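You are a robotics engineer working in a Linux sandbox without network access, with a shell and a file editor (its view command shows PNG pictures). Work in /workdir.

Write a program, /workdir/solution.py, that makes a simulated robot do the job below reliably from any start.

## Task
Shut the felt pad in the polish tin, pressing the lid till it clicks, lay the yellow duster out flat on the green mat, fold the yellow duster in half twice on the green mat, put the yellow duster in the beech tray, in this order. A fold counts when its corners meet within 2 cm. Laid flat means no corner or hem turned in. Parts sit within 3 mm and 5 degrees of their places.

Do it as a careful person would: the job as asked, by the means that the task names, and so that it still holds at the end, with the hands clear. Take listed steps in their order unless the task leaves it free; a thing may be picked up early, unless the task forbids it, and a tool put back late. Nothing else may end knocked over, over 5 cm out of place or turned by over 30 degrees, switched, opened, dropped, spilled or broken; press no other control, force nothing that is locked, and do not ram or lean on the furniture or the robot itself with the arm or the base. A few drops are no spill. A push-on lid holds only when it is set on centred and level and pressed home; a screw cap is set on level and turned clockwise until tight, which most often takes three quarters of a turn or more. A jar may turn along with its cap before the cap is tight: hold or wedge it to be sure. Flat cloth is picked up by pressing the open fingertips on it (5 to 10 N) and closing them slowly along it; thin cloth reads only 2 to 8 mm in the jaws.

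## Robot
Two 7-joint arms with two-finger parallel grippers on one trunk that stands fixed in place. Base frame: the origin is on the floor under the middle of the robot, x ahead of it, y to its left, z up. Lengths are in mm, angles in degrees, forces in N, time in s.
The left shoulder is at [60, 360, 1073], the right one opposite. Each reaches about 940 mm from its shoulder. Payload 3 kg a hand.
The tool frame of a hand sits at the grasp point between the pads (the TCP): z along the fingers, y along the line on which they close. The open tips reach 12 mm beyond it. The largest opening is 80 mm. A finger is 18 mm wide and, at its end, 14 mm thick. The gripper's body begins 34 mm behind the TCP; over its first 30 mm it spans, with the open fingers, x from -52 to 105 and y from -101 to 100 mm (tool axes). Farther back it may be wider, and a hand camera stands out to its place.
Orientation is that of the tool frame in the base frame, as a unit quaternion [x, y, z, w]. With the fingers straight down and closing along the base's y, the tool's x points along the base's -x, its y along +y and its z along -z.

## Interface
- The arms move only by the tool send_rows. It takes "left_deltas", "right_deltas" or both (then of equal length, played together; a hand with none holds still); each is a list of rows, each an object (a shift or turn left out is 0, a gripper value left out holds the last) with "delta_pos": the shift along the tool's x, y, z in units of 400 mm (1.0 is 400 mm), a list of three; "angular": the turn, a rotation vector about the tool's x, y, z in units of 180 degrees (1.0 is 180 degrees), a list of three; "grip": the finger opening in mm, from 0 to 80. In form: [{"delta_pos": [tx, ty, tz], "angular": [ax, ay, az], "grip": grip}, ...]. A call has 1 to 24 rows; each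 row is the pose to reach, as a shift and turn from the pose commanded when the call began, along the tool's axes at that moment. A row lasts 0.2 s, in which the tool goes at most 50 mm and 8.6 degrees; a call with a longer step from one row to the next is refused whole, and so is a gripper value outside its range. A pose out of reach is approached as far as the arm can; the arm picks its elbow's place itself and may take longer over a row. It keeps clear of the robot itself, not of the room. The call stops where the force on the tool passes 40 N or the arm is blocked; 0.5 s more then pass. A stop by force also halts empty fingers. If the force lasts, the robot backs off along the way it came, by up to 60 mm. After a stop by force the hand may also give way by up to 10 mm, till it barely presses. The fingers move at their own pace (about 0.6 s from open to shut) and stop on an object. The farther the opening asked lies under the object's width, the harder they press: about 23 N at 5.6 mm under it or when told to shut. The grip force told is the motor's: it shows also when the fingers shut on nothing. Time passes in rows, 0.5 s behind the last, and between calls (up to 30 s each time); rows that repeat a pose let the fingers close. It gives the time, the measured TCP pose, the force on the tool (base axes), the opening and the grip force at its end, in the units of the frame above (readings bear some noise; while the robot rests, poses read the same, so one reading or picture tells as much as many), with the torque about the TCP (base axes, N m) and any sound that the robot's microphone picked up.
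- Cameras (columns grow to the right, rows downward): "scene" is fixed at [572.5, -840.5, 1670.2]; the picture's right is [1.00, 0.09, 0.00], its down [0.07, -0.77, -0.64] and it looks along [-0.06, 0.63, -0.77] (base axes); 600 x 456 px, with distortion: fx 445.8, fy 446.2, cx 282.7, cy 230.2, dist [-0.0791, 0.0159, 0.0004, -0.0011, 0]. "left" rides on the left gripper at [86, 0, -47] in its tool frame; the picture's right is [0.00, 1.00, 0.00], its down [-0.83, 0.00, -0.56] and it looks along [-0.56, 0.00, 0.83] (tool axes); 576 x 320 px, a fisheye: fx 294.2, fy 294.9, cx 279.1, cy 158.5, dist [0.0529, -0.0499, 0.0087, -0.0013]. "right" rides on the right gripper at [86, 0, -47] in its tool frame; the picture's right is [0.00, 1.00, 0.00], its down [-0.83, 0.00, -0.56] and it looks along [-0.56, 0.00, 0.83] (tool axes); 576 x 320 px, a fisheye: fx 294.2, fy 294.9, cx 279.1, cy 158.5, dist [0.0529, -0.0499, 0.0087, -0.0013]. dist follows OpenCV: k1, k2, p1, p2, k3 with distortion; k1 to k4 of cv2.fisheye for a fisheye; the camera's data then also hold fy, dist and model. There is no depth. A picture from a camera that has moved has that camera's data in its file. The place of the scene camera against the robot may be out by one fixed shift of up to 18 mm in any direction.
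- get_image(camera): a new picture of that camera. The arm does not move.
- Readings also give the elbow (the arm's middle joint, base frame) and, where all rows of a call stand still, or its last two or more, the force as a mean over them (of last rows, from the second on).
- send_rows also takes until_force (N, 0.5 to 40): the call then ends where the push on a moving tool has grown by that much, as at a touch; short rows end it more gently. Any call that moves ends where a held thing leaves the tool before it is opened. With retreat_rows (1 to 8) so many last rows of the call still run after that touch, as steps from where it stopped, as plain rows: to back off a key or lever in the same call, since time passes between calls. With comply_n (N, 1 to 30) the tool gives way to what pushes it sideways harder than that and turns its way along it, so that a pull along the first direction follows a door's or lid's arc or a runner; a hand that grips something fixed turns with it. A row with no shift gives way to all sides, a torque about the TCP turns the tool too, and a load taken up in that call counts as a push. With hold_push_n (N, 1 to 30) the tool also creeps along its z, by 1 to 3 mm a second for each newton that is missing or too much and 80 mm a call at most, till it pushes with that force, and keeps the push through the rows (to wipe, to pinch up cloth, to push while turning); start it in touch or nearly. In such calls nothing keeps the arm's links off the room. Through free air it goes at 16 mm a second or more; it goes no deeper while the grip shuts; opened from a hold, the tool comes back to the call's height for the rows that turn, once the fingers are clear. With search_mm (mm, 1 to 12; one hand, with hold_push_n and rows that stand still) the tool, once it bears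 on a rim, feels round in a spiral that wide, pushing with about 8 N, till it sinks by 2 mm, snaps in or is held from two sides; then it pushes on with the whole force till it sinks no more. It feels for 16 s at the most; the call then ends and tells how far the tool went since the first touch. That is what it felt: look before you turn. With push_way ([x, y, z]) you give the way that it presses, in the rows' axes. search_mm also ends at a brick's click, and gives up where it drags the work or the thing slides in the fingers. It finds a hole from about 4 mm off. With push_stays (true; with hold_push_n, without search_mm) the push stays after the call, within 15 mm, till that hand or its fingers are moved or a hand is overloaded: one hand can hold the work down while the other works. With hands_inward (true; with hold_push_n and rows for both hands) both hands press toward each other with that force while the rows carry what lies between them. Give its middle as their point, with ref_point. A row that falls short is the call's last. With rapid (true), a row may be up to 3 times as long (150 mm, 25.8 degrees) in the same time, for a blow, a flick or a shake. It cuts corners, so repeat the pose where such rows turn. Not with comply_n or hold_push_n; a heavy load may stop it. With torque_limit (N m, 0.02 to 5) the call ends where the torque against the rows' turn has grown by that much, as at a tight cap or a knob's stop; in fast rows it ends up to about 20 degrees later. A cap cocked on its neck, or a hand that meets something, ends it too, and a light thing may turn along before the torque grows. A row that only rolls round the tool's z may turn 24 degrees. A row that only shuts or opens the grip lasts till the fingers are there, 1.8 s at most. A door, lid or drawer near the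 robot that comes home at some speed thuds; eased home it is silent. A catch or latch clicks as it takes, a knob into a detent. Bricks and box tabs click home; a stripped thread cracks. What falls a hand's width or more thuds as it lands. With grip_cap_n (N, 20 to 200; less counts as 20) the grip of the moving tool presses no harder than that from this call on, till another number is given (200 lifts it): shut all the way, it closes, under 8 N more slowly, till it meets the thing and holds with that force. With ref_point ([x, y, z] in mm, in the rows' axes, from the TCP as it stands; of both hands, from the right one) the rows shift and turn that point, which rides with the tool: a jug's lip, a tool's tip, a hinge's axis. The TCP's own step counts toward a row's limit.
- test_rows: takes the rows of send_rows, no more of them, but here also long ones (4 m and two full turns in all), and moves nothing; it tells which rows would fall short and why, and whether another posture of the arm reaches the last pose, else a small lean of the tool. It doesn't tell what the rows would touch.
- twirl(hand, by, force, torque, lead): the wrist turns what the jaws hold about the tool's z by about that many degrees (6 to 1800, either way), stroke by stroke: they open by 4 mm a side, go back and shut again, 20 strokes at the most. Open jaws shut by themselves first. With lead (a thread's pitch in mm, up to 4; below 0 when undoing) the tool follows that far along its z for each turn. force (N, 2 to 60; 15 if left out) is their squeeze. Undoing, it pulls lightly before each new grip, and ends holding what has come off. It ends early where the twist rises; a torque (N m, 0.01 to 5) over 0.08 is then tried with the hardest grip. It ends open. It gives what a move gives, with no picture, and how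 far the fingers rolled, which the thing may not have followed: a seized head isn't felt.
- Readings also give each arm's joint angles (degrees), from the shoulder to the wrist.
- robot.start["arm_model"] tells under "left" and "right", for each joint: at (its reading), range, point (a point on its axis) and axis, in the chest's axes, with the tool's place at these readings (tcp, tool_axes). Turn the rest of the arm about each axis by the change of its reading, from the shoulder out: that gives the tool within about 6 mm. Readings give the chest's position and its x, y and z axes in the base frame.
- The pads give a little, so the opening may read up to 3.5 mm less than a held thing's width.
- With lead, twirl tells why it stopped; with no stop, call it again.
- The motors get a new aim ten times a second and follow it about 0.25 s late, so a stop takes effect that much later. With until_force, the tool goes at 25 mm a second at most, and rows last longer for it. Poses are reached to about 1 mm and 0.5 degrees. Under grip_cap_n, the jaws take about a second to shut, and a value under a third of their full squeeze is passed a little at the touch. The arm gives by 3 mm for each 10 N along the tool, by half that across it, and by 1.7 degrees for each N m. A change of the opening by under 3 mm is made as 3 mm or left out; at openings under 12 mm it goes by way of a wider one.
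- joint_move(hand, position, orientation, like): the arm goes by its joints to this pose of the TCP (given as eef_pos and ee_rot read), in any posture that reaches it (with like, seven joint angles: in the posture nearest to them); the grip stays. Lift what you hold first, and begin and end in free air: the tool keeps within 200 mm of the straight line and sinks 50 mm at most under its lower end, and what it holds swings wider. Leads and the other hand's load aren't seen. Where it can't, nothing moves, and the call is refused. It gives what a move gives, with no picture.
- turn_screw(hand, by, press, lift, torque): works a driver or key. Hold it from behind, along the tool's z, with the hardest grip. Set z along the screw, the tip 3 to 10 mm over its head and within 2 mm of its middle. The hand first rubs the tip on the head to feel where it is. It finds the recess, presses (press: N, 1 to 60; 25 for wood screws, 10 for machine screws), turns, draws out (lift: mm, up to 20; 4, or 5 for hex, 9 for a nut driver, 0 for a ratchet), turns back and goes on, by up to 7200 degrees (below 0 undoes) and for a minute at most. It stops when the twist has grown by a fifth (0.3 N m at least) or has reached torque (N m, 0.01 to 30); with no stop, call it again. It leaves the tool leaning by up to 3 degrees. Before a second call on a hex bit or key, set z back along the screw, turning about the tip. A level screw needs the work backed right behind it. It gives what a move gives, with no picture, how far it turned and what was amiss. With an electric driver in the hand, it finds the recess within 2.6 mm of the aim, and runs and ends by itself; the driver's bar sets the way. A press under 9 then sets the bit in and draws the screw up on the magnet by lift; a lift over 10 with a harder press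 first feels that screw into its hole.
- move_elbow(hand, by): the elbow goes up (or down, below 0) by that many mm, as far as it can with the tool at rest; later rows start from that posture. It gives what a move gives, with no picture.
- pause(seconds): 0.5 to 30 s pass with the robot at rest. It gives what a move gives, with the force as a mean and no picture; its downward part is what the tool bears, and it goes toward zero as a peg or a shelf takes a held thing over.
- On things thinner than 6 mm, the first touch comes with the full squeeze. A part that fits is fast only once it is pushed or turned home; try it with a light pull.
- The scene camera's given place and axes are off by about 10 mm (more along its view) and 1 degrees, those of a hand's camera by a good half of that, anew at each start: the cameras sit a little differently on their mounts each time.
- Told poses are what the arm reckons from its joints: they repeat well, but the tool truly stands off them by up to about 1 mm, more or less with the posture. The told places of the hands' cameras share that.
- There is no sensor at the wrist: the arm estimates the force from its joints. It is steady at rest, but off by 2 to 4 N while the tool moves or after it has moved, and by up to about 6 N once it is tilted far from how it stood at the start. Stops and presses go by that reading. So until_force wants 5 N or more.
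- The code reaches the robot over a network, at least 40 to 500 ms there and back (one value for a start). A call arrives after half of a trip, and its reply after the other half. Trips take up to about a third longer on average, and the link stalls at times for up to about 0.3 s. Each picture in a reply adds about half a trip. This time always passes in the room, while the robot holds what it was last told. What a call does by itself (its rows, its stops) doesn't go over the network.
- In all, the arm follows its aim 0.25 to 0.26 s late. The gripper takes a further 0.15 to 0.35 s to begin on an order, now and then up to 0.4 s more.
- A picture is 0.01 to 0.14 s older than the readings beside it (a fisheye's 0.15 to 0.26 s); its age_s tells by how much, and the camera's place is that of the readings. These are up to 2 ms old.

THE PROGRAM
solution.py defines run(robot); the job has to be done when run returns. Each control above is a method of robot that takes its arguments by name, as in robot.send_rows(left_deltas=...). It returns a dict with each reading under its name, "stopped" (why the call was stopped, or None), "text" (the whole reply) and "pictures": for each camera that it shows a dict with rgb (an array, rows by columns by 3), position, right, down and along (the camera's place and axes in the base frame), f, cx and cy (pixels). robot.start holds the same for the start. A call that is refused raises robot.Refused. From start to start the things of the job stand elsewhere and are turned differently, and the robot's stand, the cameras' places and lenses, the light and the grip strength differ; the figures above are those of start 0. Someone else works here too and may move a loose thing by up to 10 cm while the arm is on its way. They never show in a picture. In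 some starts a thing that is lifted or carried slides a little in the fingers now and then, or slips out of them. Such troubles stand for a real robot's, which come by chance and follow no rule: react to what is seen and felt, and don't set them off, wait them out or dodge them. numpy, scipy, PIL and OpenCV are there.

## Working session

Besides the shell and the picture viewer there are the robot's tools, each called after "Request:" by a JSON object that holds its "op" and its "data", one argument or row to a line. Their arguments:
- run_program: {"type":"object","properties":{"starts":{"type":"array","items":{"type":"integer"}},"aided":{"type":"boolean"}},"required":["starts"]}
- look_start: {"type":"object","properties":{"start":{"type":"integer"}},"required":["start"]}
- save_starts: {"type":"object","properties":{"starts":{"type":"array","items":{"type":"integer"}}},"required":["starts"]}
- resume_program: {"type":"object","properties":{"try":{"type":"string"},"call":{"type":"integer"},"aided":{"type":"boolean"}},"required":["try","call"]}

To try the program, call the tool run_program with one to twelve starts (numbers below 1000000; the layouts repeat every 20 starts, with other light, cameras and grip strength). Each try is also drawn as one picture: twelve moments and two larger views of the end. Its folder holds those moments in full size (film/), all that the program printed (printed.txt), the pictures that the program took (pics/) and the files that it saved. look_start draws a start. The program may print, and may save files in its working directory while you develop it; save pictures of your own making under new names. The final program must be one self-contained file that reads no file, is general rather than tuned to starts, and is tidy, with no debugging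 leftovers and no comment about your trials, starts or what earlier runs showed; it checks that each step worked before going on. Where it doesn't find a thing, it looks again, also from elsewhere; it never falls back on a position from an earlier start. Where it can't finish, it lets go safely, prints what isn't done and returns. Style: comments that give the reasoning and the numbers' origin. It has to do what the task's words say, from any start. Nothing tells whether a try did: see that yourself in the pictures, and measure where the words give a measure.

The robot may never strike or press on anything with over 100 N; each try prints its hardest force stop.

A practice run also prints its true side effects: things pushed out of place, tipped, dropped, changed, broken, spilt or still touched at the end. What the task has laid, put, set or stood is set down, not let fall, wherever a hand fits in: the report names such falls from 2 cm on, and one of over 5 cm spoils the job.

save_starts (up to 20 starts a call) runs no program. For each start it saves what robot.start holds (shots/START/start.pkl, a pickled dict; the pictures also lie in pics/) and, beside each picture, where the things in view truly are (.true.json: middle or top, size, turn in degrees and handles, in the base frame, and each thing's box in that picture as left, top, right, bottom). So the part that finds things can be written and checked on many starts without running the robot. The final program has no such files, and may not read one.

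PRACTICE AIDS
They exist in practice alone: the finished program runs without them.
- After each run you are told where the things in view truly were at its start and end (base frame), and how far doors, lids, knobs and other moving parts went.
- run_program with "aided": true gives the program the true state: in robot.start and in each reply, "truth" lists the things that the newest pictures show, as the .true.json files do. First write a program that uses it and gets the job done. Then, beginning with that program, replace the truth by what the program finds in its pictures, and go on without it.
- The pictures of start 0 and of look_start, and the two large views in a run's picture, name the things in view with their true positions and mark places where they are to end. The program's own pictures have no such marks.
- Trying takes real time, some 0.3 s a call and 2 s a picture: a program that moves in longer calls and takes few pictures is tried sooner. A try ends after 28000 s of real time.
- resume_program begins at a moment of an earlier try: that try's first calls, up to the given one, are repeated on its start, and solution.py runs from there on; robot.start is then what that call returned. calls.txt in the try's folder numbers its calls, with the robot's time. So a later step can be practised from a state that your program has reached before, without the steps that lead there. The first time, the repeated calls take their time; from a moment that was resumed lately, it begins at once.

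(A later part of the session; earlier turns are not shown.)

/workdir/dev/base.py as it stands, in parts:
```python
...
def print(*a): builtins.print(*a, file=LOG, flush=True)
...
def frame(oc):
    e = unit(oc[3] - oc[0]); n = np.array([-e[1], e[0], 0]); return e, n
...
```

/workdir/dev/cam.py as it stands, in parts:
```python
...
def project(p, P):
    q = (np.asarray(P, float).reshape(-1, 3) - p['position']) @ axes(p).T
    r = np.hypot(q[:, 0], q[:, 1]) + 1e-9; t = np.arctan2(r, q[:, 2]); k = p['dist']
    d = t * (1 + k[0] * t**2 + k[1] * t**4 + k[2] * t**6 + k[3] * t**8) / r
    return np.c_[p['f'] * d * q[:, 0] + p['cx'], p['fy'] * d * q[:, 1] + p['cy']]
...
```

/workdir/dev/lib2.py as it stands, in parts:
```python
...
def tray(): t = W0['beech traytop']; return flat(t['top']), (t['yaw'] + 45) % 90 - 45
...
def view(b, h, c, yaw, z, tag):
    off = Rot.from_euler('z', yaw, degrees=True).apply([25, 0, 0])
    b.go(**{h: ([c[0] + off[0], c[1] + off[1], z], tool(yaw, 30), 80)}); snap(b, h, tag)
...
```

View /workdir/viz/a.png

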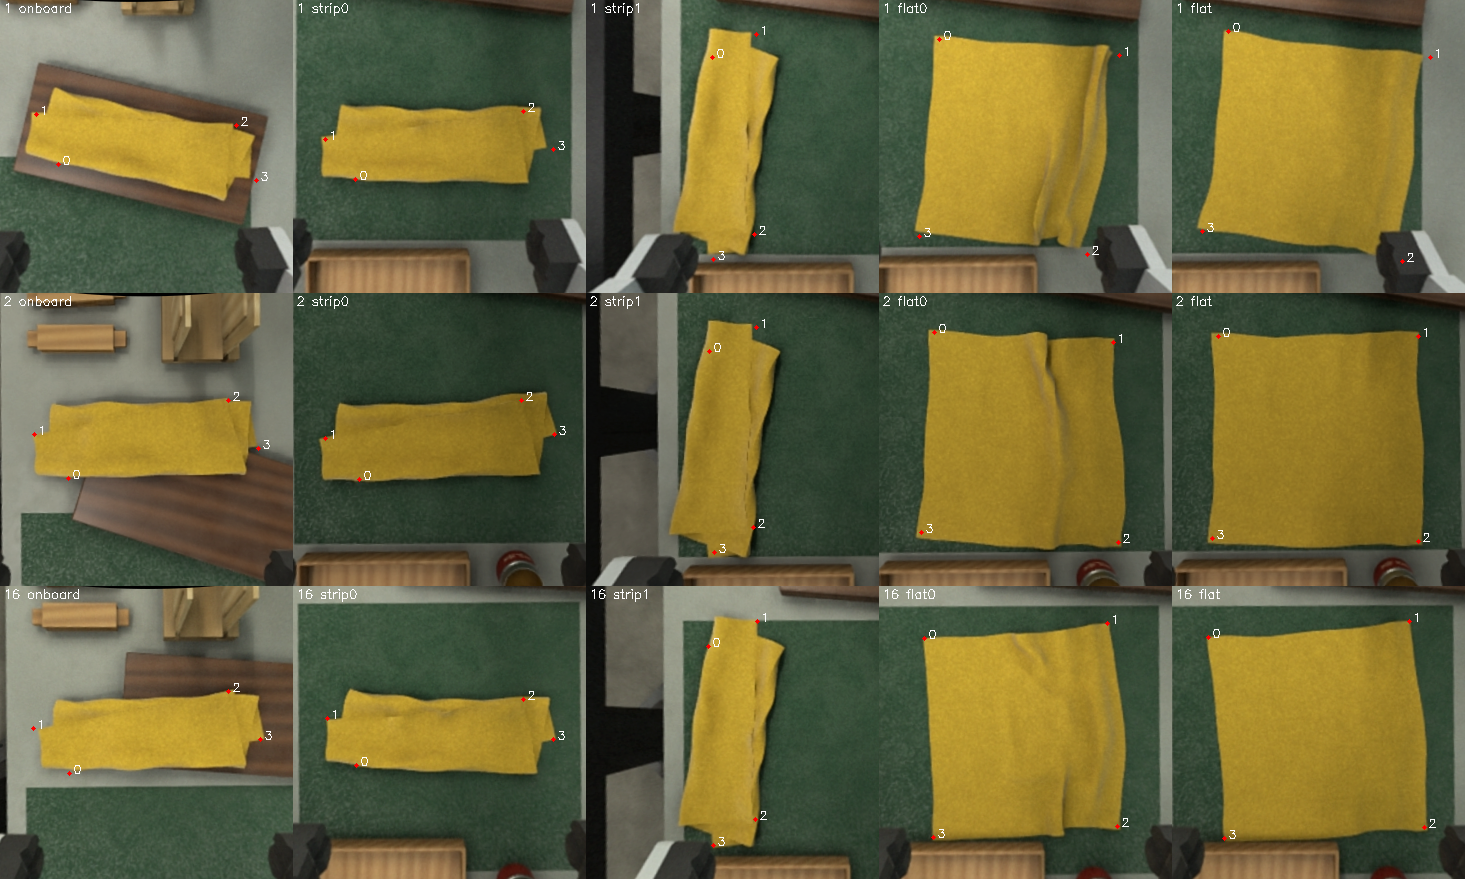

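```bash
cd /workdir; mkdir -p fin; cat > fin/a_head.py <<'E'
"""Shut the felt pad in the polish tin; lay the duster flat on the mat, fold it twice, put it in the tray.

Everything is located with the two hand cameras, which are first calibrated against the mat's edges.
Lengths are in mm and angles in degrees, in the base frame. The bench and the mat are square to the
robot, with the mat's tray side to the right (-y) and its board side to the left (+y).
"""
import cv2
import numpy as np
from scipy.ndimage import gaussian_filter1d
from scipy.optimize import least_squares
from scipy.spatial.transform import Rotation

# Sizes of the things, as measured on them. Places are never assumed.
BENCH = 740.0                      # height of the bench top; the mat adds nothing measurable
TRAY_SIDE, TRAY_HIGH, TRAY_WALL, TRAY_FLOOR = 236.0, 26.0, 7.0, 6.0
BOARD_HIGH = 20.0
TIN_RADIUS, TIN_HIGH, TIN_MOUTH, TIN_RED = 28.0, 41.0, 26.0, 29.0   # mouth: inner radius; red: height of the paint
LID_RADIUS, LID_HIGH, SHUT_HIGH = 29.3, 16.0, 46.0                  # shut: height of the tin with its lid home
PAD_RADIUS, PAD_HIGH = 20.0, 17.0
CLOTH = 304.0                      # side of the duster when it lies flat

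TIP, FINGER = 12.0, 14.0           # the tips reach this far beyond the TCP and are this thick
HANDS = ('left', 'right')
SIDE = {'left': 1, 'right': -1}
X, Y, Z = np.eye(3)


class Unfinished(Exception):
    """A step could not be completed."""


# ---------------------------------------------------------------- geometry

def flat(p):
    return np.array([p[0], p[1], 0.0])


def length(v):
    return float(np.linalg.norm(v))


def unit(v):
    return flat(v) / length(flat(v))


def heading(angle):
    """Level unit vector, or one per angle."""
    a = np.radians(angle)
    return np.stack([np.cos(a), np.sin(a), np.zeros_like(a)], axis=-1)


def bearing(v):
    return float(np.degrees(np.arctan2(v[1], v[0])))


def left_of(v):
    return np.array([-v[1], v[0], 0.0])


def wrap(angle, period):
    return (angle + period / 2) % period - period / 2


class Box:
    """A level rectangle, `long` along its angle and `wide` across it."""

    def __init__(self, centre, angle, long, wide):
        self.centre, self.angle, self.long, self.wide = flat(centre), float(angle), float(long), float(wide)
        self.along, self.across = heading(self.angle), heading(self.angle + 90)

    @classmethod
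    def around(cls, points, near=0.0):
        """The smallest box around the points, with its angle within 45 degrees of `near`."""
        centre, size, angle = cv2.minAreaRect(np.float32(points[:, :2]))
        turned = near + wrap(angle - near, 90)
        swap = round((angle - turned) / 90) % 2
        return cls(centre, turned, size[swap], size[1 - swap])

    def corners(self):
        return np.array([self.centre + a * self.long / 2 * self.along + b * self.wide / 2 * self.across
                         for a, b in ((-1, -1), (1, -1), (1, 1), (-1, 1))])

    def gap(self, point):
        """Distance of a point from the box, negative inside it."""
        return -cv2.pointPolygonTest(np.float32(self.corners()[:, :2]), (float(point[0]), float(point[1])), True)

    def rim(self, count=60):
        """Points along the four sides, with their outward normals."""
        corners = self.corners()
        share = np.linspace(0.03, 0.97, count)[:, None]
        sides = list(zip(corners, np.roll(corners, -1, axis=0)))
        return (np.vstack([p + (q - p) * share for p, q in sides]),
                np.vstack([np.tile(-left_of(unit(q - p)), (count, 1)) for p, q in sides]))


E
cat > fin/c_vision.py <<'E'
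# ---------------------------------------------------------------- pictures

# Colours are told apart by r = log(R/G) and b = log(B/G), taken relative to the grey bench, which
# neither exposure nor shadow changes much. Typical (r, b): mat (-0.3, -0.2), tray (0.3, -0.3),
# board (0.2, -0.1), duster (0.2, -0.65), inside of the tin (0.35, -0.75), lid and tin (0.8, -0.1).
COLOURS = {
    'grey': lambda r, b: (abs(r) < 0.11) & (abs(b) < 0.12),
    'green': lambda r, b: (r < -0.13) & (b < -0.04),
    'beech': lambda r, b: (r > 0.15) & (r < 0.55) & (b < -0.17) & (r + b > -0.2),
    'walnut': lambda r, b: (r > 0.08) & (r < 0.55) & (b > -0.2),
    'yellow': lambda r, b: (r > 0.04) & (b < -0.28) & (r + b < -0.17),
    'red': lambda r, b: r + b > 0.35,
}
# Edges are located in plain sums of R, G and B, in which blur moves an edge to neither side.
LIGHT, REDNESS, WARMTH, DARK_RED = np.ones(3) / 3, np.array([1, -1, 0.0]), np.array([1, 0, -1.0]), np.array([-1, 0, 0.0])


def chroma(rgb):
    logs = np.log(rgb + 4.0)       # the 4 counts keep the grain of dark pixels from swinging the ratios
    return logs[..., 0] - logs[..., 1], logs[..., 2] - logs[..., 1]


def bench_white(rgb):
    """Gains that make the bench grey: it is the commonest bright, nearly neutral colour in a wide view."""
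    smooth = cv2.GaussianBlur(np.float32(rgb), (0, 0), 2)
    r, b = chroma(smooth)
    mode = np.zeros(2)
    for radius in (0.22, 0.16, 0.12, 0.08, 0.06):
        weight = (np.hypot(r - mode[0], b - mode[1]) < radius) * smooth[..., 1] ** 2 + 1e-9
        mode = np.array([np.average(r, weights=weight), np.average(b, weights=weight)])
    return np.float32([np.exp(-mode[0]), 1, np.exp(-mode[1])])


class Picture:
    """A picture from a hand's fisheye camera, read at points of the base frame."""

    def __init__(self, shot, white, mount):
        self.shot = shot
        self.rgb = cv2.GaussianBlur(np.float32(shot['rgb']), (0, 0), 0.8) * white
        self.remount(mount)

    def remount(self, mount):
        """mount: how the camera truly sits against its told place, as a shift and a turn in its own axes."""
        told = np.array([self.shot['right'], self.shot['down'], self.shot['along']], float)
        self.origin = np.array(self.shot['position'], float) + mount[:3] @ told
        self.axes = Rotation.from_rotvec(mount[3:], degrees=True).as_matrix() @ told

    def sight(self, points):
        """The points in the camera's own axes."""
        return (points - self.origin) @ self.axes.T

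    def colour(self, points):
        """R, G, B at the points; NaN where they are out of the picture."""
        shot, q = self.shot, self.sight(points)
        off = np.hypot(q[..., 0], q[..., 1]) + 1e-9
        angle = np.arctan2(off, q[..., 2])
        scale = angle * (1 + sum(k * angle ** (2 * i + 2) for i, k in enumerate(shot['dist']))) / off
        column = np.where(angle < 1.15, shot['f'] * scale * q[..., 0] + shot['cx'], -9)   # the lens model's range
        row = shot['fy'] * scale * q[..., 1] + shot['cy']
        shape = (-1, column.shape[-1])
        values = cv2.remap(self.rgb, np.float32(column).reshape(shape), np.float32(row).reshape(shape),
                           cv2.INTER_LINEAR, borderMode=cv2.BORDER_CONSTANT, borderValue=(np.nan,) * 3)
        return values.reshape(q.shape)

    def shows(self, name, points):
        return COLOURS[name](*chroma(self.colour(points)))

    def blobs(self, name, centre, reach, z, cell=2.0):
        """Outlines (level points) of the patches of a colour on the plane z around a place, largest first."""
        grid = plane(centre, reach, z, cell)
        mask = cv2.morphologyEx(np.uint8(self.shows(name, grid)), cv2.MORPH_OPEN, np.ones((3, 3), np.uint8))
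        contours = cv2.findContours(mask, cv2.RETR_EXTERNAL, cv2.CHAIN_APPROX_NONE)[0]
        return [grid[c[:, 0, 1], c[:, 0, 0]] * [1, 1, 0] for c in sorted(contours, key=cv2.contourArea, reverse=True)]

    def edges(self, channel, points, normals, reach):
        """Where, along each normal, the channel falls most steeply, and how steeply (0 where unseen)."""
        pixel = np.median(np.linalg.norm(points - self.origin, axis=1)) / self.shot['f']
        steps = np.arange(-reach - 3 * pixel, reach + 3 * pixel, pixel / 3)
        profile = self.colour(points[:, None] + steps[:, None] * normals[:, None]) @ channel
        fall = np.nan_to_num(-gaussian_filter1d(profile, 2.5, axis=1, order=1, mode='nearest')) * 3
        peak = np.argmax(fall[:, 9:-9], axis=1) + 9
        before, top, after = (fall[np.arange(len(points)), peak + k] for k in (-1, 0, 1))
        shift = np.clip((after - before) / (2 * np.maximum(2 * top - before - after, 1e-6)), -1, 1)
        return steps[peak] + shift * pixel / 3, top

    def silhouette(self, points, normals, low, high):
        """An upright wall shows its foot on the side that faces the camera, and its top on the other."""
        facing = np.sum((self.origin - points) * normals, axis=1) > 0
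        return points + np.where(facing, low, high)[:, None] * Z


def plane(centre, reach, z, cell):
    steps = np.arange(-reach, reach + cell / 2, cell)
    x, y = np.meshgrid(centre[0] + steps, centre[1] + steps)
    return np.stack([x, y, np.full_like(x, z)], axis=-1)


def area(outline):
    return cv2.contourArea(np.float32(outline[:, :2]))


def robust_fit(design, offsets, scale):
    """Least squares that gives up on the points that lie well over `scale` off. Also marks those that fit."""
    fit = np.zeros(design.shape[1])
    for widen in (8, 4, 2, 1, 1, 1):
        weight = 1 / (1 + ((offsets - design @ fit) / (scale * widen)) ** 2)
        fit = np.linalg.lstsq(design * weight[:, None], offsets * weight, rcond=1e-3)[0]
    return fit, abs(offsets - design @ fit) < 2 * scale


# ---------------------------------------------------------------- finding the things

def find_mat(pictures, centre, reach):
    """Rough extent of the mat: the bounds of the large green patches. Things on it only cut into its sides."""
    patches = [o for p in pictures for o in p.blobs('green', centre, reach, BENCH, 4.0)[:1] if area(o) > 200 ** 2]
    if not patches:
        return None
    points = np.vstack(patches)
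    low, high = np.percentile(points, 2, axis=0), np.percentile(points, 98, axis=0)
    return Box((low + high) / 2, 0, *(high - low)[:2])


def calibrate(pictures, mat):
    """Fit both cameras' mounts and the mat's four sides so that all pictures agree on where these sides are.

    The told camera places are out by some 6 mm and 0.6 degrees, several times what the lid and the hems
    allow. Turning the hand between pictures separates a camera's shift from the mat's; changing its height
    separates shift from tilt. Returns the mounts, the mat and the typical miss in pixels."""
    mounts = np.zeros((2, 6))
    sides = np.array([mat.centre[:2] - [mat.long / 2, mat.wide / 2], mat.centre[:2] + [mat.long / 2, mat.wide / 2]])
    for reach in (22, 5):
        points, normals = mat.rim()
        points = points + BENCH * Z
        axis, end = np.argmax(abs(normals), axis=1), np.int_(normals.sum(axis=1) > 0)
        seen = []
        for hand, picture in pictures:
            offset, steep = picture.edges(DARK_RED, points, normals, reach)
            found = points + offset[:, None] * normals
            keep = (steep > 3) & picture.shows('green', found - 7 * normals) & picture.shows('grey', found + 7 * normals)
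            seen.append((HANDS.index(hand), picture, picture.sight(found[keep]), axis[keep], end[keep]))

        def misses(guess):
            parts = [(guess[:12].reshape(2, 6) / [6, 6, 6, 0.6, 0.6, 0.6]).ravel() * 0.2]   # a weak pull to the told place
            for index, picture, rays, axes, ends in seen:
                picture.remount(guess[6 * index:6 * index + 6])
                rays = rays @ picture.axes
                rays = rays * ((BENCH - picture.origin[2]) / rays[:, 2:])
                miss = (picture.origin + rays)[np.arange(len(rays)), axes] - guess[12:].reshape(2, 2)[ends, axes]
                parts.append(miss * picture.shot['f'] / np.linalg.norm(rays, axis=1))
            return np.concatenate(parts)

        guess = np.concatenate([mounts.ravel(), sides.ravel()])
        for scale in (4.0, 0.5):
            guess = least_squares(misses, guess, loss='cauchy', f_scale=scale).x
        left = abs(misses(guess)[12:])
        mounts, sides = guess[:12].reshape(2, 6), guess[12:].reshape(2, 2)
        mat = Box(sides.mean(axis=0), 0, *(sides[1] - sides[0]))
    return dict(zip(HANDS, mounts)), mat, np.median(left) if len(left) > 300 else np.inf


def find_bench_edge(pictures, mat):
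    """x of the bench's near edge: the sharp drop in brightness beyond the grey strip in front of the mat."""
    points = mat.centre + BENCH * Z - (mat.long / 2 + 45) * X + np.linspace(-150, 150, 60)[:, None] * Y
    found = []
    for picture in pictures:
        offset, steep = picture.edges(LIGHT, points, np.tile(-X, (len(points), 1)), 36)
        edge = points - offset[:, None] * X
        found += list(edge[(steep > 3) & picture.shows('grey', edge + 7 * X), 0])
    return float(np.median(found)) if len(found) > 30 else None


def find_tray(picture, near, reach=350):
    for outline in picture.blobs('beech', near, reach, BENCH + TRAY_HIGH / 2):
        box = Box.around(outline)
        if max(abs(box.long - TRAY_SIDE), abs(box.wide - TRAY_SIDE)) > 30:
            continue
        for search in (14, 5):
            box = Box(box.centre, box.angle, TRAY_SIDE, TRAY_SIDE)
            points, normals = box.rim(40)
            offset, steep = picture.edges(WARMTH, picture.silhouette(points, normals, BENCH, BENCH + TRAY_HIGH), normals, search)
            lever = np.cross(points - box.centre, normals)[:, 2] * np.radians(1)
            keep = steep > 2
            fit, good = robust_fit(np.c_[normals[:, :2], lever, np.ones(len(lever))][keep], offset[keep], 1.2)
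            box = Box(box.centre + flat(fit), box.angle + fit[2], TRAY_SIDE, TRAY_SIDE)
        if good.sum() > 70:
            return box
    return None


def find_board(picture, near, reach=400):
    """The board's top. The duster may cover a part of it, which the box around the rest bridges."""
    patches = [o for o in picture.blobs('walnut', near, reach, BENCH + BOARD_HIGH) if area(o) > 15 ** 2]
    if not patches or area(patches[0]) < 80 ** 2:
        return None
    return Box.around(patches[0])


def fit_rings(picture, centre, rings, searches):
    """Centre of a round thing from its rings: (radius, low z, high z, channel, which normals to use).

    Returns the centre and the share of the rings' points that agree with it."""
    normals = heading(np.arange(0.0, 360, 5))
    for search in searches:
        toward = normals @ unit(picture.origin - centre)
        design, offsets, total = [], [], 0
        for radius, low, high, channel, arc in rings:
            chosen = normals[arc(toward)]
            offset, steep = picture.edges(channel, picture.silhouette(centre + radius * chosen, chosen, low, high), chosen, search)
            keep = steep > max(1.0, 0.25 * np.percentile(steep, 75))
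            design.append(chosen[keep, :2])
            offsets.append(offset[keep])
            total += len(chosen)
        fit, good = robust_fit(np.vstack(design), np.concatenate(offsets), 0.25 + search / 10)
        centre = centre + flat(fit)
    return centre, good.sum() / total


def all_round(toward):
    return np.ones(len(toward), bool)


def near_side(toward):
    return toward > 0.35


E
cat > dev/ld.py <<'E'
import sys, pickle, glob, numpy as np, cv2, time
exec(open('/workdir/fin/a_head.py').read()); exec(open('/workdir/fin/c_vision.py').read())
np.set_printoptions(precision=1,suppress=True,linewidth=170)
def load(run,s,tag,k=-1):
    fs=sorted(glob.glob(f'/workdir/runs/{run}_start{s}/p[0-9]*_{tag}.pkl'))
    if not fs: return None,None
    p,tr=pickle.load(open(fs[k],'rb'))
    return p,{t['name']+('T' if 'top' in t else ''):t for t in (tr or [])}
E
cat > dev/t1.py <<'E'
exec(open('dev/ld.py').read())
for s in [1,10,15,6,2,16,19,12]:
    t0=time.time(); pics=[]; W={}
    for h,L in (('left','L'),('right','R')):
        W[h]=bench_white(load('022',s,f'cal{L}0')[0]['rgb'])
        for k in range(3):
            p,tr=load('022',s,f'cal{L}{k}'); pics.append((h,Picture(p,W[h],np.zeros(6))))
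    m=np.array(tr['green matT']['top'])
    mat=find_mat([p for h,p in pics[:1]+pics[3:4]],np.array([550,0,0]),450)
    r0=(mat.centre-m)[:2],mat.long,mat.wide
    mounts,mat,miss=calibrate(pics,mat)
    e=find_bench_edge([p for h,p in pics],mat)
    p,tr=load('022',s,'flat'); P=Picture(p,W['left'],mounts['left']); o=P.blobs('yellow',m,300,742,1)[0]; oc=np.array(tr['yellow duster']['own_corners'])*[1,1,0]
    err=[o[np.argmax((o-oc.mean(0))@unit(c-oc.mean(0)))]-c for c in oc]
    p,tr=load('022',s,'final'); T=find_tray(Picture(p,W['right'],mounts['right']),m+[0,-300,0]); tt=tr['beech trayT']
    print(s,'rough',*[np.round(x) for x in r0],'fit',(mat.centre-m)[:2],round(mat.long,1),round(mat.wide,1),round(miss,2),'edge',round(e-m[0],1),'L',mounts['left'],'R',mounts['right'],'flat',np.median(err,0)[:2],'tray',T and ((T.centre-tt['top'])[:2],round(wrap(T.angle-tt['yaw'],90),1)),round(time.time()-t0,1))
E
python dev/t1.py
```

```text
1 rough [ 4. -4.] 432.0 404.0 fit [-0.2 -0.6] 415.3 395.7 0.23 edge -277.0 L [ 4.9  4.4  0.7  0.  -0.2  0.2] R [-2.  -3.3 16.7  0.  -0.7 -0.1] flat [-3.   0.5] tray (array([-0.8, -0.1]), 0.5) 0.3
10 rough [-4. -8.] 416.0 380.0 fit [-0.9 -0.1] 418.7 399.0 0.09 edge -277.9 L [ 2.4  0.1 -9.4  0.2 -0.3 -0.4] R [0.2 0.3 3.1 0.  0.3 0.1] flat [-1.5  0. ] tray (array([-1.8,  0.3]), 0.1) 0.2
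15 rough [ -2. -12.] 428.0 388.0 fit [-0.1 -0.3] 423.9 403.4 0.22 edge -279.3 L [ 1.7  0.8  2.2 -0.1  0.4  0.2] R [-6.9  1.9  5.9  0.  -0.3  0.4] flat [1. 1.] tray (array([ 0.7, -0.5]), -0.1) 0.3
6 rough [4. 0.] 412.0 388.0 fit [-0.1  0.7] 418.4 398.0 0.12 edge -238.8 L [  1.1   3.6 -11.9  -0.2  -0.1  -0.3] R [ 3.2  3.  -0.7 -0.4  0.   0.1] flat [-1.  0.] tray (array([-1.8,  1. ]), 0.3) 0.2
2 rough [-2.  2.] 432.0 408.0 fit [-0.4 -0.9] 416.6 396.6 0.14 edge -237.8 L [ 5.2  2.3 20.3 -0.1  0.4 -0.3] R [-3.1 -2.3 17.5 -0.  -0.5 -0. ] flat [-1.5 -1.5] tray (array([-1.6, -0.7]), 0.2) 0.2
16 rough [2. 4.] 424.0 404.0 fit [-0.3 -0.7] 419.5 399.3 0.18 edge -239.5 L [-0.2  0.5  6.6 -0.1  0.1 -0.4] R [ 7.  -0.7  9.5 -0.3  0.5  0.4] flat [-0.5 -2. ] tray (array([-1.1,  0.2]), -0.2) 0.2
19 rough [4. 2.] 420.0 404.0 fit [0.5 0.4] 421.8 401.3 0.24 edge -239.9 L [-6.  -1.9 -0.2 -0.  -0.3  0.2] R [-10.1 -12.8   2.5   0.6  -1.6  -0.2] flat [-0.5  1. ] tray (array([ 3. , -2.5]), 0.5) 0.3
12 rough [ 0. -6.] 416.0 392.0 fit [-0.5  0.3] 419.6 399.5 0.2 edge -239.8 L [ 1.4  5.   2.  -0.1  0.1 -0.2] R [-3.4  6.7 -1.8 -0.  -0.6 -0. ] flat [-2.  0.] tray (array([-0.5,  1.1]), -0.1) 0.2
```

```bash
cd /workdir && ls . fin dev runs && cat fin/a_head.py fin/c_vision.py
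```

```text
.:
__pycache__
dev
fin
pics
runs
shots
solution.py
start0
viz

dev:
base.py
cam.py
col.py
drawlay.py
e1.py
e10.py
e11.py
e12.py
e13.py
e14.py
e15.py
e16.py
e2.py
e3.py
e4.py
e5.py
e6.py
e7.py
e8.py
e9.py
layouts.py
ld.py
lib1.py
lib2.py
lib3.py
lib4.py
lib5.py
mk.sh
mont.py
mp.py
t1.py
tv.py
v.py
zs.py

fin:
a_head.py
c_vision.py

runs:
002_start0
003_start6
004_start13
004_start16
004_start6
004_start9
005_start0
005_start10
005_start11
005_start16
005_start18
005_start5
005_start7
005_start8
007_start0
007_start10
007_start11
007_start20
007_start27
007_start30
007_start31
007_start40
007_start51
007_start60
007_start7
007_start71
008_start0
008_start10
008_start11
008_start20
008_start27
008_start31
008_start40
008_start47
008_start51
008_start60
008_start7
008_start71
009_start0
009_start10
009_start11
009_start18
009_start20
009_start27
009_start31
009_start40
009_start51
009_start60
009_start7
009_start71
010_start0
010_start13
010_start14
010_start15
010_start16
010_start17
010_start19
010_start2
010_start3
010_start4
010_start6
010_start9
011_start0
011_start10
011_start11
011_start20
011_start27
011_start30
011_start31
011_start40
011_start51
011_start60
011_start7
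011_start71
012_start0
012_start10
012_start11
012_start20
012_start27
012_start30
012_start31
012_start40
012_start51
012_start60
012_start7
012_start71
013_start0
013_start10
013_start11
013_start20
013_start27
013_start30
013_start31
013_start40
013_start51
013_start60
013_start7
013_start71
014_start7
015_start7
016_start7
017_start0
017_start10
017_start11
017_start20
017_start27
017_start30
017_start31
017_start40
017_start51
017_start60
017_start7
017_start71
018_start20
019_start0
020_start20
021_start20
022_start1
022_start10
022_start12
022_start13
022_start15
022_start16
022_start17
022_start19
022_start2
022_start4
022_start6
022_start9
"""Shut the felt pad in the polish tin; lay the duster flat on the mat, fold it twice, put it in the tray.

Everything is located with the two hand cameras, which are first calibrated against the mat's edges.
Lengths are in mm and angles in degrees, in the base frame. The bench and the mat are square to the
robot, with the mat's tray side to the right (-y) and its board side to the left (+y).
"""
import cv2
import numpy as np
from scipy.ndimage import gaussian_filter1d
from scipy.optimize import least_squares
from scipy.spatial.transform import Rotation

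# Sizes of the things, as measured on them. Places are never assumed.
BENCH = 740.0                      # height of the bench top; the mat adds nothing measurable
TRAY_SIDE, TRAY_HIGH, TRAY_WALL, TRAY_FLOOR = 236.0, 26.0, 7.0, 6.0
BOARD_HIGH = 20.0
TIN_RADIUS, TIN_HIGH, TIN_MOUTH, TIN_RED = 28.0, 41.0, 26.0, 29.0   # mouth: inner radius; red: height of the paint
LID_RADIUS, LID_HIGH, SHUT_HIGH = 29.3, 16.0, 46.0                  # shut: height of the tin with its lid home
PAD_RADIUS, PAD_HIGH = 20.0, 17.0
CLOTH = 304.0                      # side of the duster when it lies flat

TIP, FINGER = 12.0, 14.0           # the tips reach this far beyond the TCP and are this thick
HANDS = ('left', 'right')
SIDE = {'left': 1, 'right': -1}
X, Y, Z = np.eye(3)


class Unfinished(Exception):
    """A step could not be completed."""


# ---------------------------------------------------------------- geometry

def flat(p):
    return np.array([p[0], p[1], 0.0])


def length(v):
    return float(np.linalg.norm(v))


def unit(v):
    return flat(v) / length(flat(v))


def heading(angle):
    """Level unit vector, or one per angle."""
    a = np.radians(angle)
    return np.stack([np.cos(a), np.sin(a), np.zeros_like(a)], axis=-1)


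def bearing(v):
    return float(np.degrees(np.arctan2(v[1], v[0])))


def left_of(v):
    return np.array([-v[1], v[0], 0.0])


def wrap(angle, period):
    return (angle + period / 2) % period - period / 2


class Box:
    """A level rectangle, `long` along its angle and `wide` across it."""

    def __init__(self, centre, angle, long, wide):
        self.centre, self.angle, self.long, self.wide = flat(centre), float(angle), float(long), float(wide)
        self.along, self.across = heading(self.angle), heading(self.angle + 90)

    @classmethod
    def around(cls, points, near=0.0):
        """The smallest box around the points, with its angle within 45 degrees of `near`."""
        centre, size, angle = cv2.minAreaRect(np.float32(points[:, :2]))
        turned = near + wrap(angle - near, 90)
        swap = round((angle - turned) / 90) % 2
        return cls(centre, turned, size[swap], size[1 - swap])

    def corners(self):
        return np.array([self.centre + a * self.long / 2 * self.along + b * self.wide / 2 * self.across
                         for a, b in ((-1, -1), (1, -1), (1, 1), (-1, 1))])

    def gap(self, point):
        """Distance of a point from the box, negative inside it."""
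        return -cv2.pointPolygonTest(np.float32(self.corners()[:, :2]), (float(point[0]), float(point[1])), True)

    def rim(self, count=60):
        """Points along the four sides, with their outward normals."""
        corners = self.corners()
        share = np.linspace(0.03, 0.97, count)[:, None]
        sides = list(zip(corners, np.roll(corners, -1, axis=0)))
        return (np.vstack([p + (q - p) * share for p, q in sides]),
                np.vstack([np.tile(-left_of(unit(q - p)), (count, 1)) for p, q in sides]))


# ---------------------------------------------------------------- pictures

# Colours are told apart by r = log(R/G) and b = log(B/G), taken relative to the grey bench, which
# neither exposure nor shadow changes much. Typical (r, b): mat (-0.3, -0.2), tray (0.3, -0.3),
# board (0.2, -0.1), duster (0.2, -0.65), inside of the tin (0.35, -0.75), lid and tin (0.8, -0.1).
COLOURS = {
    'grey': lambda r, b: (abs(r) < 0.11) & (abs(b) < 0.12),
    'green': lambda r, b: (r < -0.13) & (b < -0.04),
    'beech': lambda r, b: (r > 0.15) & (r < 0.55) & (b < -0.17) & (r + b > -0.2),
    'walnut': lambda r, b: (r > 0.08) & (r < 0.55) & (b > -0.2),
    'yellow': lambda r, b: (r > 0.04) & (b < -0.28) & (r + b < -0.17),
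    'red': lambda r, b: r + b > 0.35,
}
# Edges are located in plain sums of R, G and B, in which blur moves an edge to neither side.
LIGHT, REDNESS, WARMTH, DARK_RED = np.ones(3) / 3, np.array([1, -1, 0.0]), np.array([1, 0, -1.0]), np.array([-1, 0, 0.0])


def chroma(rgb):
    logs = np.log(rgb + 4.0)       # the 4 counts keep the grain of dark pixels from swinging the ratios
    return logs[..., 0] - logs[..., 1], logs[..., 2] - logs[..., 1]


def bench_white(rgb):
    """Gains that make the bench grey: it is the commonest bright, nearly neutral colour in a wide view."""
    smooth = cv2.GaussianBlur(np.float32(rgb), (0, 0), 2)
    r, b = chroma(smooth)
    mode = np.zeros(2)
    for radius in (0.22, 0.16, 0.12, 0.08, 0.06):
        weight = (np.hypot(r - mode[0], b - mode[1]) < radius) * smooth[..., 1] ** 2 + 1e-9
        mode = np.array([np.average(r, weights=weight), np.average(b, weights=weight)])
    return np.float32([np.exp(-mode[0]), 1, np.exp(-mode[1])])


class Picture:
    """A picture from a hand's fisheye camera, read at points of the base frame."""

    def __init__(self, shot, white, mount):
        self.shot = shot
        self.rgb = cv2.GaussianBlur(np.float32(shot['rgb']), (0, 0), 0.8) * white
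        self.remount(mount)

    def remount(self, mount):
        """mount: how the camera truly sits against its told place, as a shift and a turn in its own axes."""
        told = np.array([self.shot['right'], self.shot['down'], self.shot['along']], float)
        self.origin = np.array(self.shot['position'], float) + mount[:3] @ told
        self.axes = Rotation.from_rotvec(mount[3:], degrees=True).as_matrix() @ told

    def sight(self, points):
        """The points in the camera's own axes."""
        return (points - self.origin) @ self.axes.T

    def colour(self, points):
        """R, G, B at the points; NaN where they are out of the picture."""
        shot, q = self.shot, self.sight(points)
        off = np.hypot(q[..., 0], q[..., 1]) + 1e-9
        angle = np.arctan2(off, q[..., 2])
        scale = angle * (1 + sum(k * angle ** (2 * i + 2) for i, k in enumerate(shot['dist']))) / off
        column = np.where(angle < 1.15, shot['f'] * scale * q[..., 0] + shot['cx'], -9)   # the lens model's range
        row = shot['fy'] * scale * q[..., 1] + shot['cy']
        shape = (-1, column.shape[-1])
        values = cv2.remap(self.rgb, np.float32(column).reshape(shape), np.float32(row).reshape(shape),
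                           cv2.INTER_LINEAR, borderMode=cv2.BORDER_CONSTANT, borderValue=(np.nan,) * 3)
        return values.reshape(q.shape)

    def shows(self, name, points):
        return COLOURS[name](*chroma(self.colour(points)))

    def blobs(self, name, centre, reach, z, cell=2.0):
        """Outlines (level points) of the patches of a colour on the plane z around a place, largest first."""
        grid = plane(centre, reach, z, cell)
        mask = cv2.morphologyEx(np.uint8(self.shows(name, grid)), cv2.MORPH_OPEN, np.ones((3, 3), np.uint8))
        contours = cv2.findContours(mask, cv2.RETR_EXTERNAL, cv2.CHAIN_APPROX_NONE)[0]
        return [grid[c[:, 0, 1], c[:, 0, 0]] * [1, 1, 0] for c in sorted(contours, key=cv2.contourArea, reverse=True)]

    def edges(self, channel, points, normals, reach):
        """Where, along each normal, the channel falls most steeply, and how steeply (0 where unseen)."""
        pixel = np.median(np.linalg.norm(points - self.origin, axis=1)) / self.shot['f']
        steps = np.arange(-reach - 3 * pixel, reach + 3 * pixel, pixel / 3)
        profile = self.colour(points[:, None] + steps[:, None] * normals[:, None]) @ channel
        fall = np.nan_to_num(-gaussian_filter1d(profile, 2.5, axis=1, order=1, mode='nearest')) * 3
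        peak = np.argmax(fall[:, 9:-9], axis=1) + 9
        before, top, after = (fall[np.arange(len(points)), peak + k] for k in (-1, 0, 1))
        shift = np.clip((after - before) / (2 * np.maximum(2 * top - before - after, 1e-6)), -1, 1)
        return steps[peak] + shift * pixel / 3, top

    def silhouette(self, points, normals, low, high):
        """An upright wall shows its foot on the side that faces the camera, and its top on the other."""
        facing = np.sum((self.origin - points) * normals, axis=1) > 0
        return points + np.where(facing, low, high)[:, None] * Z


def plane(centre, reach, z, cell):
    steps = np.arange(-reach, reach + cell / 2, cell)
    x, y = np.meshgrid(centre[0] + steps, centre[1] + steps)
    return np.stack([x, y, np.full_like(x, z)], axis=-1)


def area(outline):
    return cv2.contourArea(np.float32(outline[:, :2]))


def robust_fit(design, offsets, scale):
    """Least squares that gives up on the points that lie well over `scale` off. Also marks those that fit."""
    fit = np.zeros(design.shape[1])
    for widen in (8, 4, 2, 1, 1, 1):
        weight = 1 / (1 + ((offsets - design @ fit) / (scale * widen)) ** 2)
        fit = np.linalg.lstsq(design * weight[:, None], offsets * weight, rcond=1e-3)[0]
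    return fit, abs(offsets - design @ fit) < 2 * scale


# ---------------------------------------------------------------- finding the things

def find_mat(pictures, centre, reach):
    """Rough extent of the mat: the bounds of the large green patches. Things on it only cut into its sides."""
    patches = [o for p in pictures for o in p.blobs('green', centre, reach, BENCH, 4.0)[:1] if area(o) > 200 ** 2]
    if not patches:
        return None
    points = np.vstack(patches)
    low, high = np.percentile(points, 2, axis=0), np.percentile(points, 98, axis=0)
    return Box((low + high) / 2, 0, *(high - low)[:2])


def calibrate(pictures, mat):
    """Fit both cameras' mounts and the mat's four sides so that all pictures agree on where these sides are.

    The told camera places are out by some 6 mm and 0.6 degrees, several times what the lid and the hems
    allow. Turning the hand between pictures separates a camera's shift from the mat's; changing its height
    separates shift from tilt. Returns the mounts, the mat and the typical miss in pixels."""
    mounts = np.zeros((2, 6))
    sides = np.array([mat.centre[:2] - [mat.long / 2, mat.wide / 2], mat.centre[:2] + [mat.long / 2, mat.wide / 2]])
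    for reach in (22, 5):
        points, normals = mat.rim()
        points = points + BENCH * Z
        axis, end = np.argmax(abs(normals), axis=1), np.int_(normals.sum(axis=1) > 0)
        seen = []
        for hand, picture in pictures:
            offset, steep = picture.edges(DARK_RED, points, normals, reach)
            found = points + offset[:, None] * normals
            keep = (steep > 3) & picture.shows('green', found - 7 * normals) & picture.shows('grey', found + 7 * normals)
            seen.append((HANDS.index(hand), picture, picture.sight(found[keep]), axis[keep], end[keep]))

        def misses(guess):
            parts = [(guess[:12].reshape(2, 6) / [6, 6, 6, 0.6, 0.6, 0.6]).ravel() * 0.2]   # a weak pull to the told place
            for index, picture, rays, axes, ends in seen:
                picture.remount(guess[6 * index:6 * index + 6])
                rays = rays @ picture.axes
                rays = rays * ((BENCH - picture.origin[2]) / rays[:, 2:])
                miss = (picture.origin + rays)[np.arange(len(rays)), axes] - guess[12:].reshape(2, 2)[ends, axes]
                parts.append(miss * picture.shot['f'] / np.linalg.norm(rays, axis=1))
            return np.concatenate(parts)

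        guess = np.concatenate([mounts.ravel(), sides.ravel()])
        for scale in (4.0, 0.5):
            guess = least_squares(misses, guess, loss='cauchy', f_scale=scale).x
        left = abs(misses(guess)[12:])
        mounts, sides = guess[:12].reshape(2, 6), guess[12:].reshape(2, 2)
        mat = Box(sides.mean(axis=0), 0, *(sides[1] - sides[0]))
    return dict(zip(HANDS, mounts)), mat, np.median(left) if len(left) > 300 else np.inf


def find_bench_edge(pictures, mat):
    """x of the bench's near edge: the sharp drop in brightness beyond the grey strip in front of the mat."""
    points = mat.centre + BENCH * Z - (mat.long / 2 + 45) * X + np.linspace(-150, 150, 60)[:, None] * Y
    found = []
    for picture in pictures:
        offset, steep = picture.edges(LIGHT, points, np.tile(-X, (len(points), 1)), 36)
        edge = points - offset[:, None] * X
        found += list(edge[(steep > 3) & picture.shows('grey', edge + 7 * X), 0])
    return float(np.median(found)) if len(found) > 30 else None


def find_tray(picture, near, reach=350):
    for outline in picture.blobs('beech', near, reach, BENCH + TRAY_HIGH / 2):
        box = Box.around(outline)
        if max(abs(box.long - TRAY_SIDE), abs(box.wide - TRAY_SIDE)) > 30:
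            continue
        for search in (14, 5):
            box = Box(box.centre, box.angle, TRAY_SIDE, TRAY_SIDE)
            points, normals = box.rim(40)
            offset, steep = picture.edges(WARMTH, picture.silhouette(points, normals, BENCH, BENCH + TRAY_HIGH), normals, search)
            lever = np.cross(points - box.centre, normals)[:, 2] * np.radians(1)
            keep = steep > 2
            fit, good = robust_fit(np.c_[normals[:, :2], lever, np.ones(len(lever))][keep], offset[keep], 1.2)
            box = Box(box.centre + flat(fit), box.angle + fit[2], TRAY_SIDE, TRAY_SIDE)
        if good.sum() > 70:
            return box
    return None


def find_board(picture, near, reach=400):
    """The board's top. The duster may cover a part of it, which the box around the rest bridges."""
    patches = [o for o in picture.blobs('walnut', near, reach, BENCH + BOARD_HIGH) if area(o) > 15 ** 2]
    if not patches or area(patches[0]) < 80 ** 2:
        return None
    return Box.around(patches[0])


def fit_rings(picture, centre, rings, searches):
    """Centre of a round thing from its rings: (radius, low z, high z, channel, which normals to use).

    Returns the centre and the share of the rings' points that agree with it."""
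    normals = heading(np.arange(0.0, 360, 5))
    for search in searches:
        toward = normals @ unit(picture.origin - centre)
        design, offsets, total = [], [], 0
        for radius, low, high, channel, arc in rings:
            chosen = normals[arc(toward)]
            offset, steep = picture.edges(channel, picture.silhouette(centre + radius * chosen, chosen, low, high), chosen, search)
            keep = steep > max(1.0, 0.25 * np.percentile(steep, 75))
            design.append(chosen[keep, :2])
            offsets.append(offset[keep])
            total += len(chosen)
        fit, good = robust_fit(np.vstack(design), np.concatenate(offsets), 0.25 + search / 10)
        centre = centre + flat(fit)
    return centre, good.sum() / total


def all_round(toward):
    return np.ones(len(toward), bool)


def near_side(toward):
    return toward > 0.35
```

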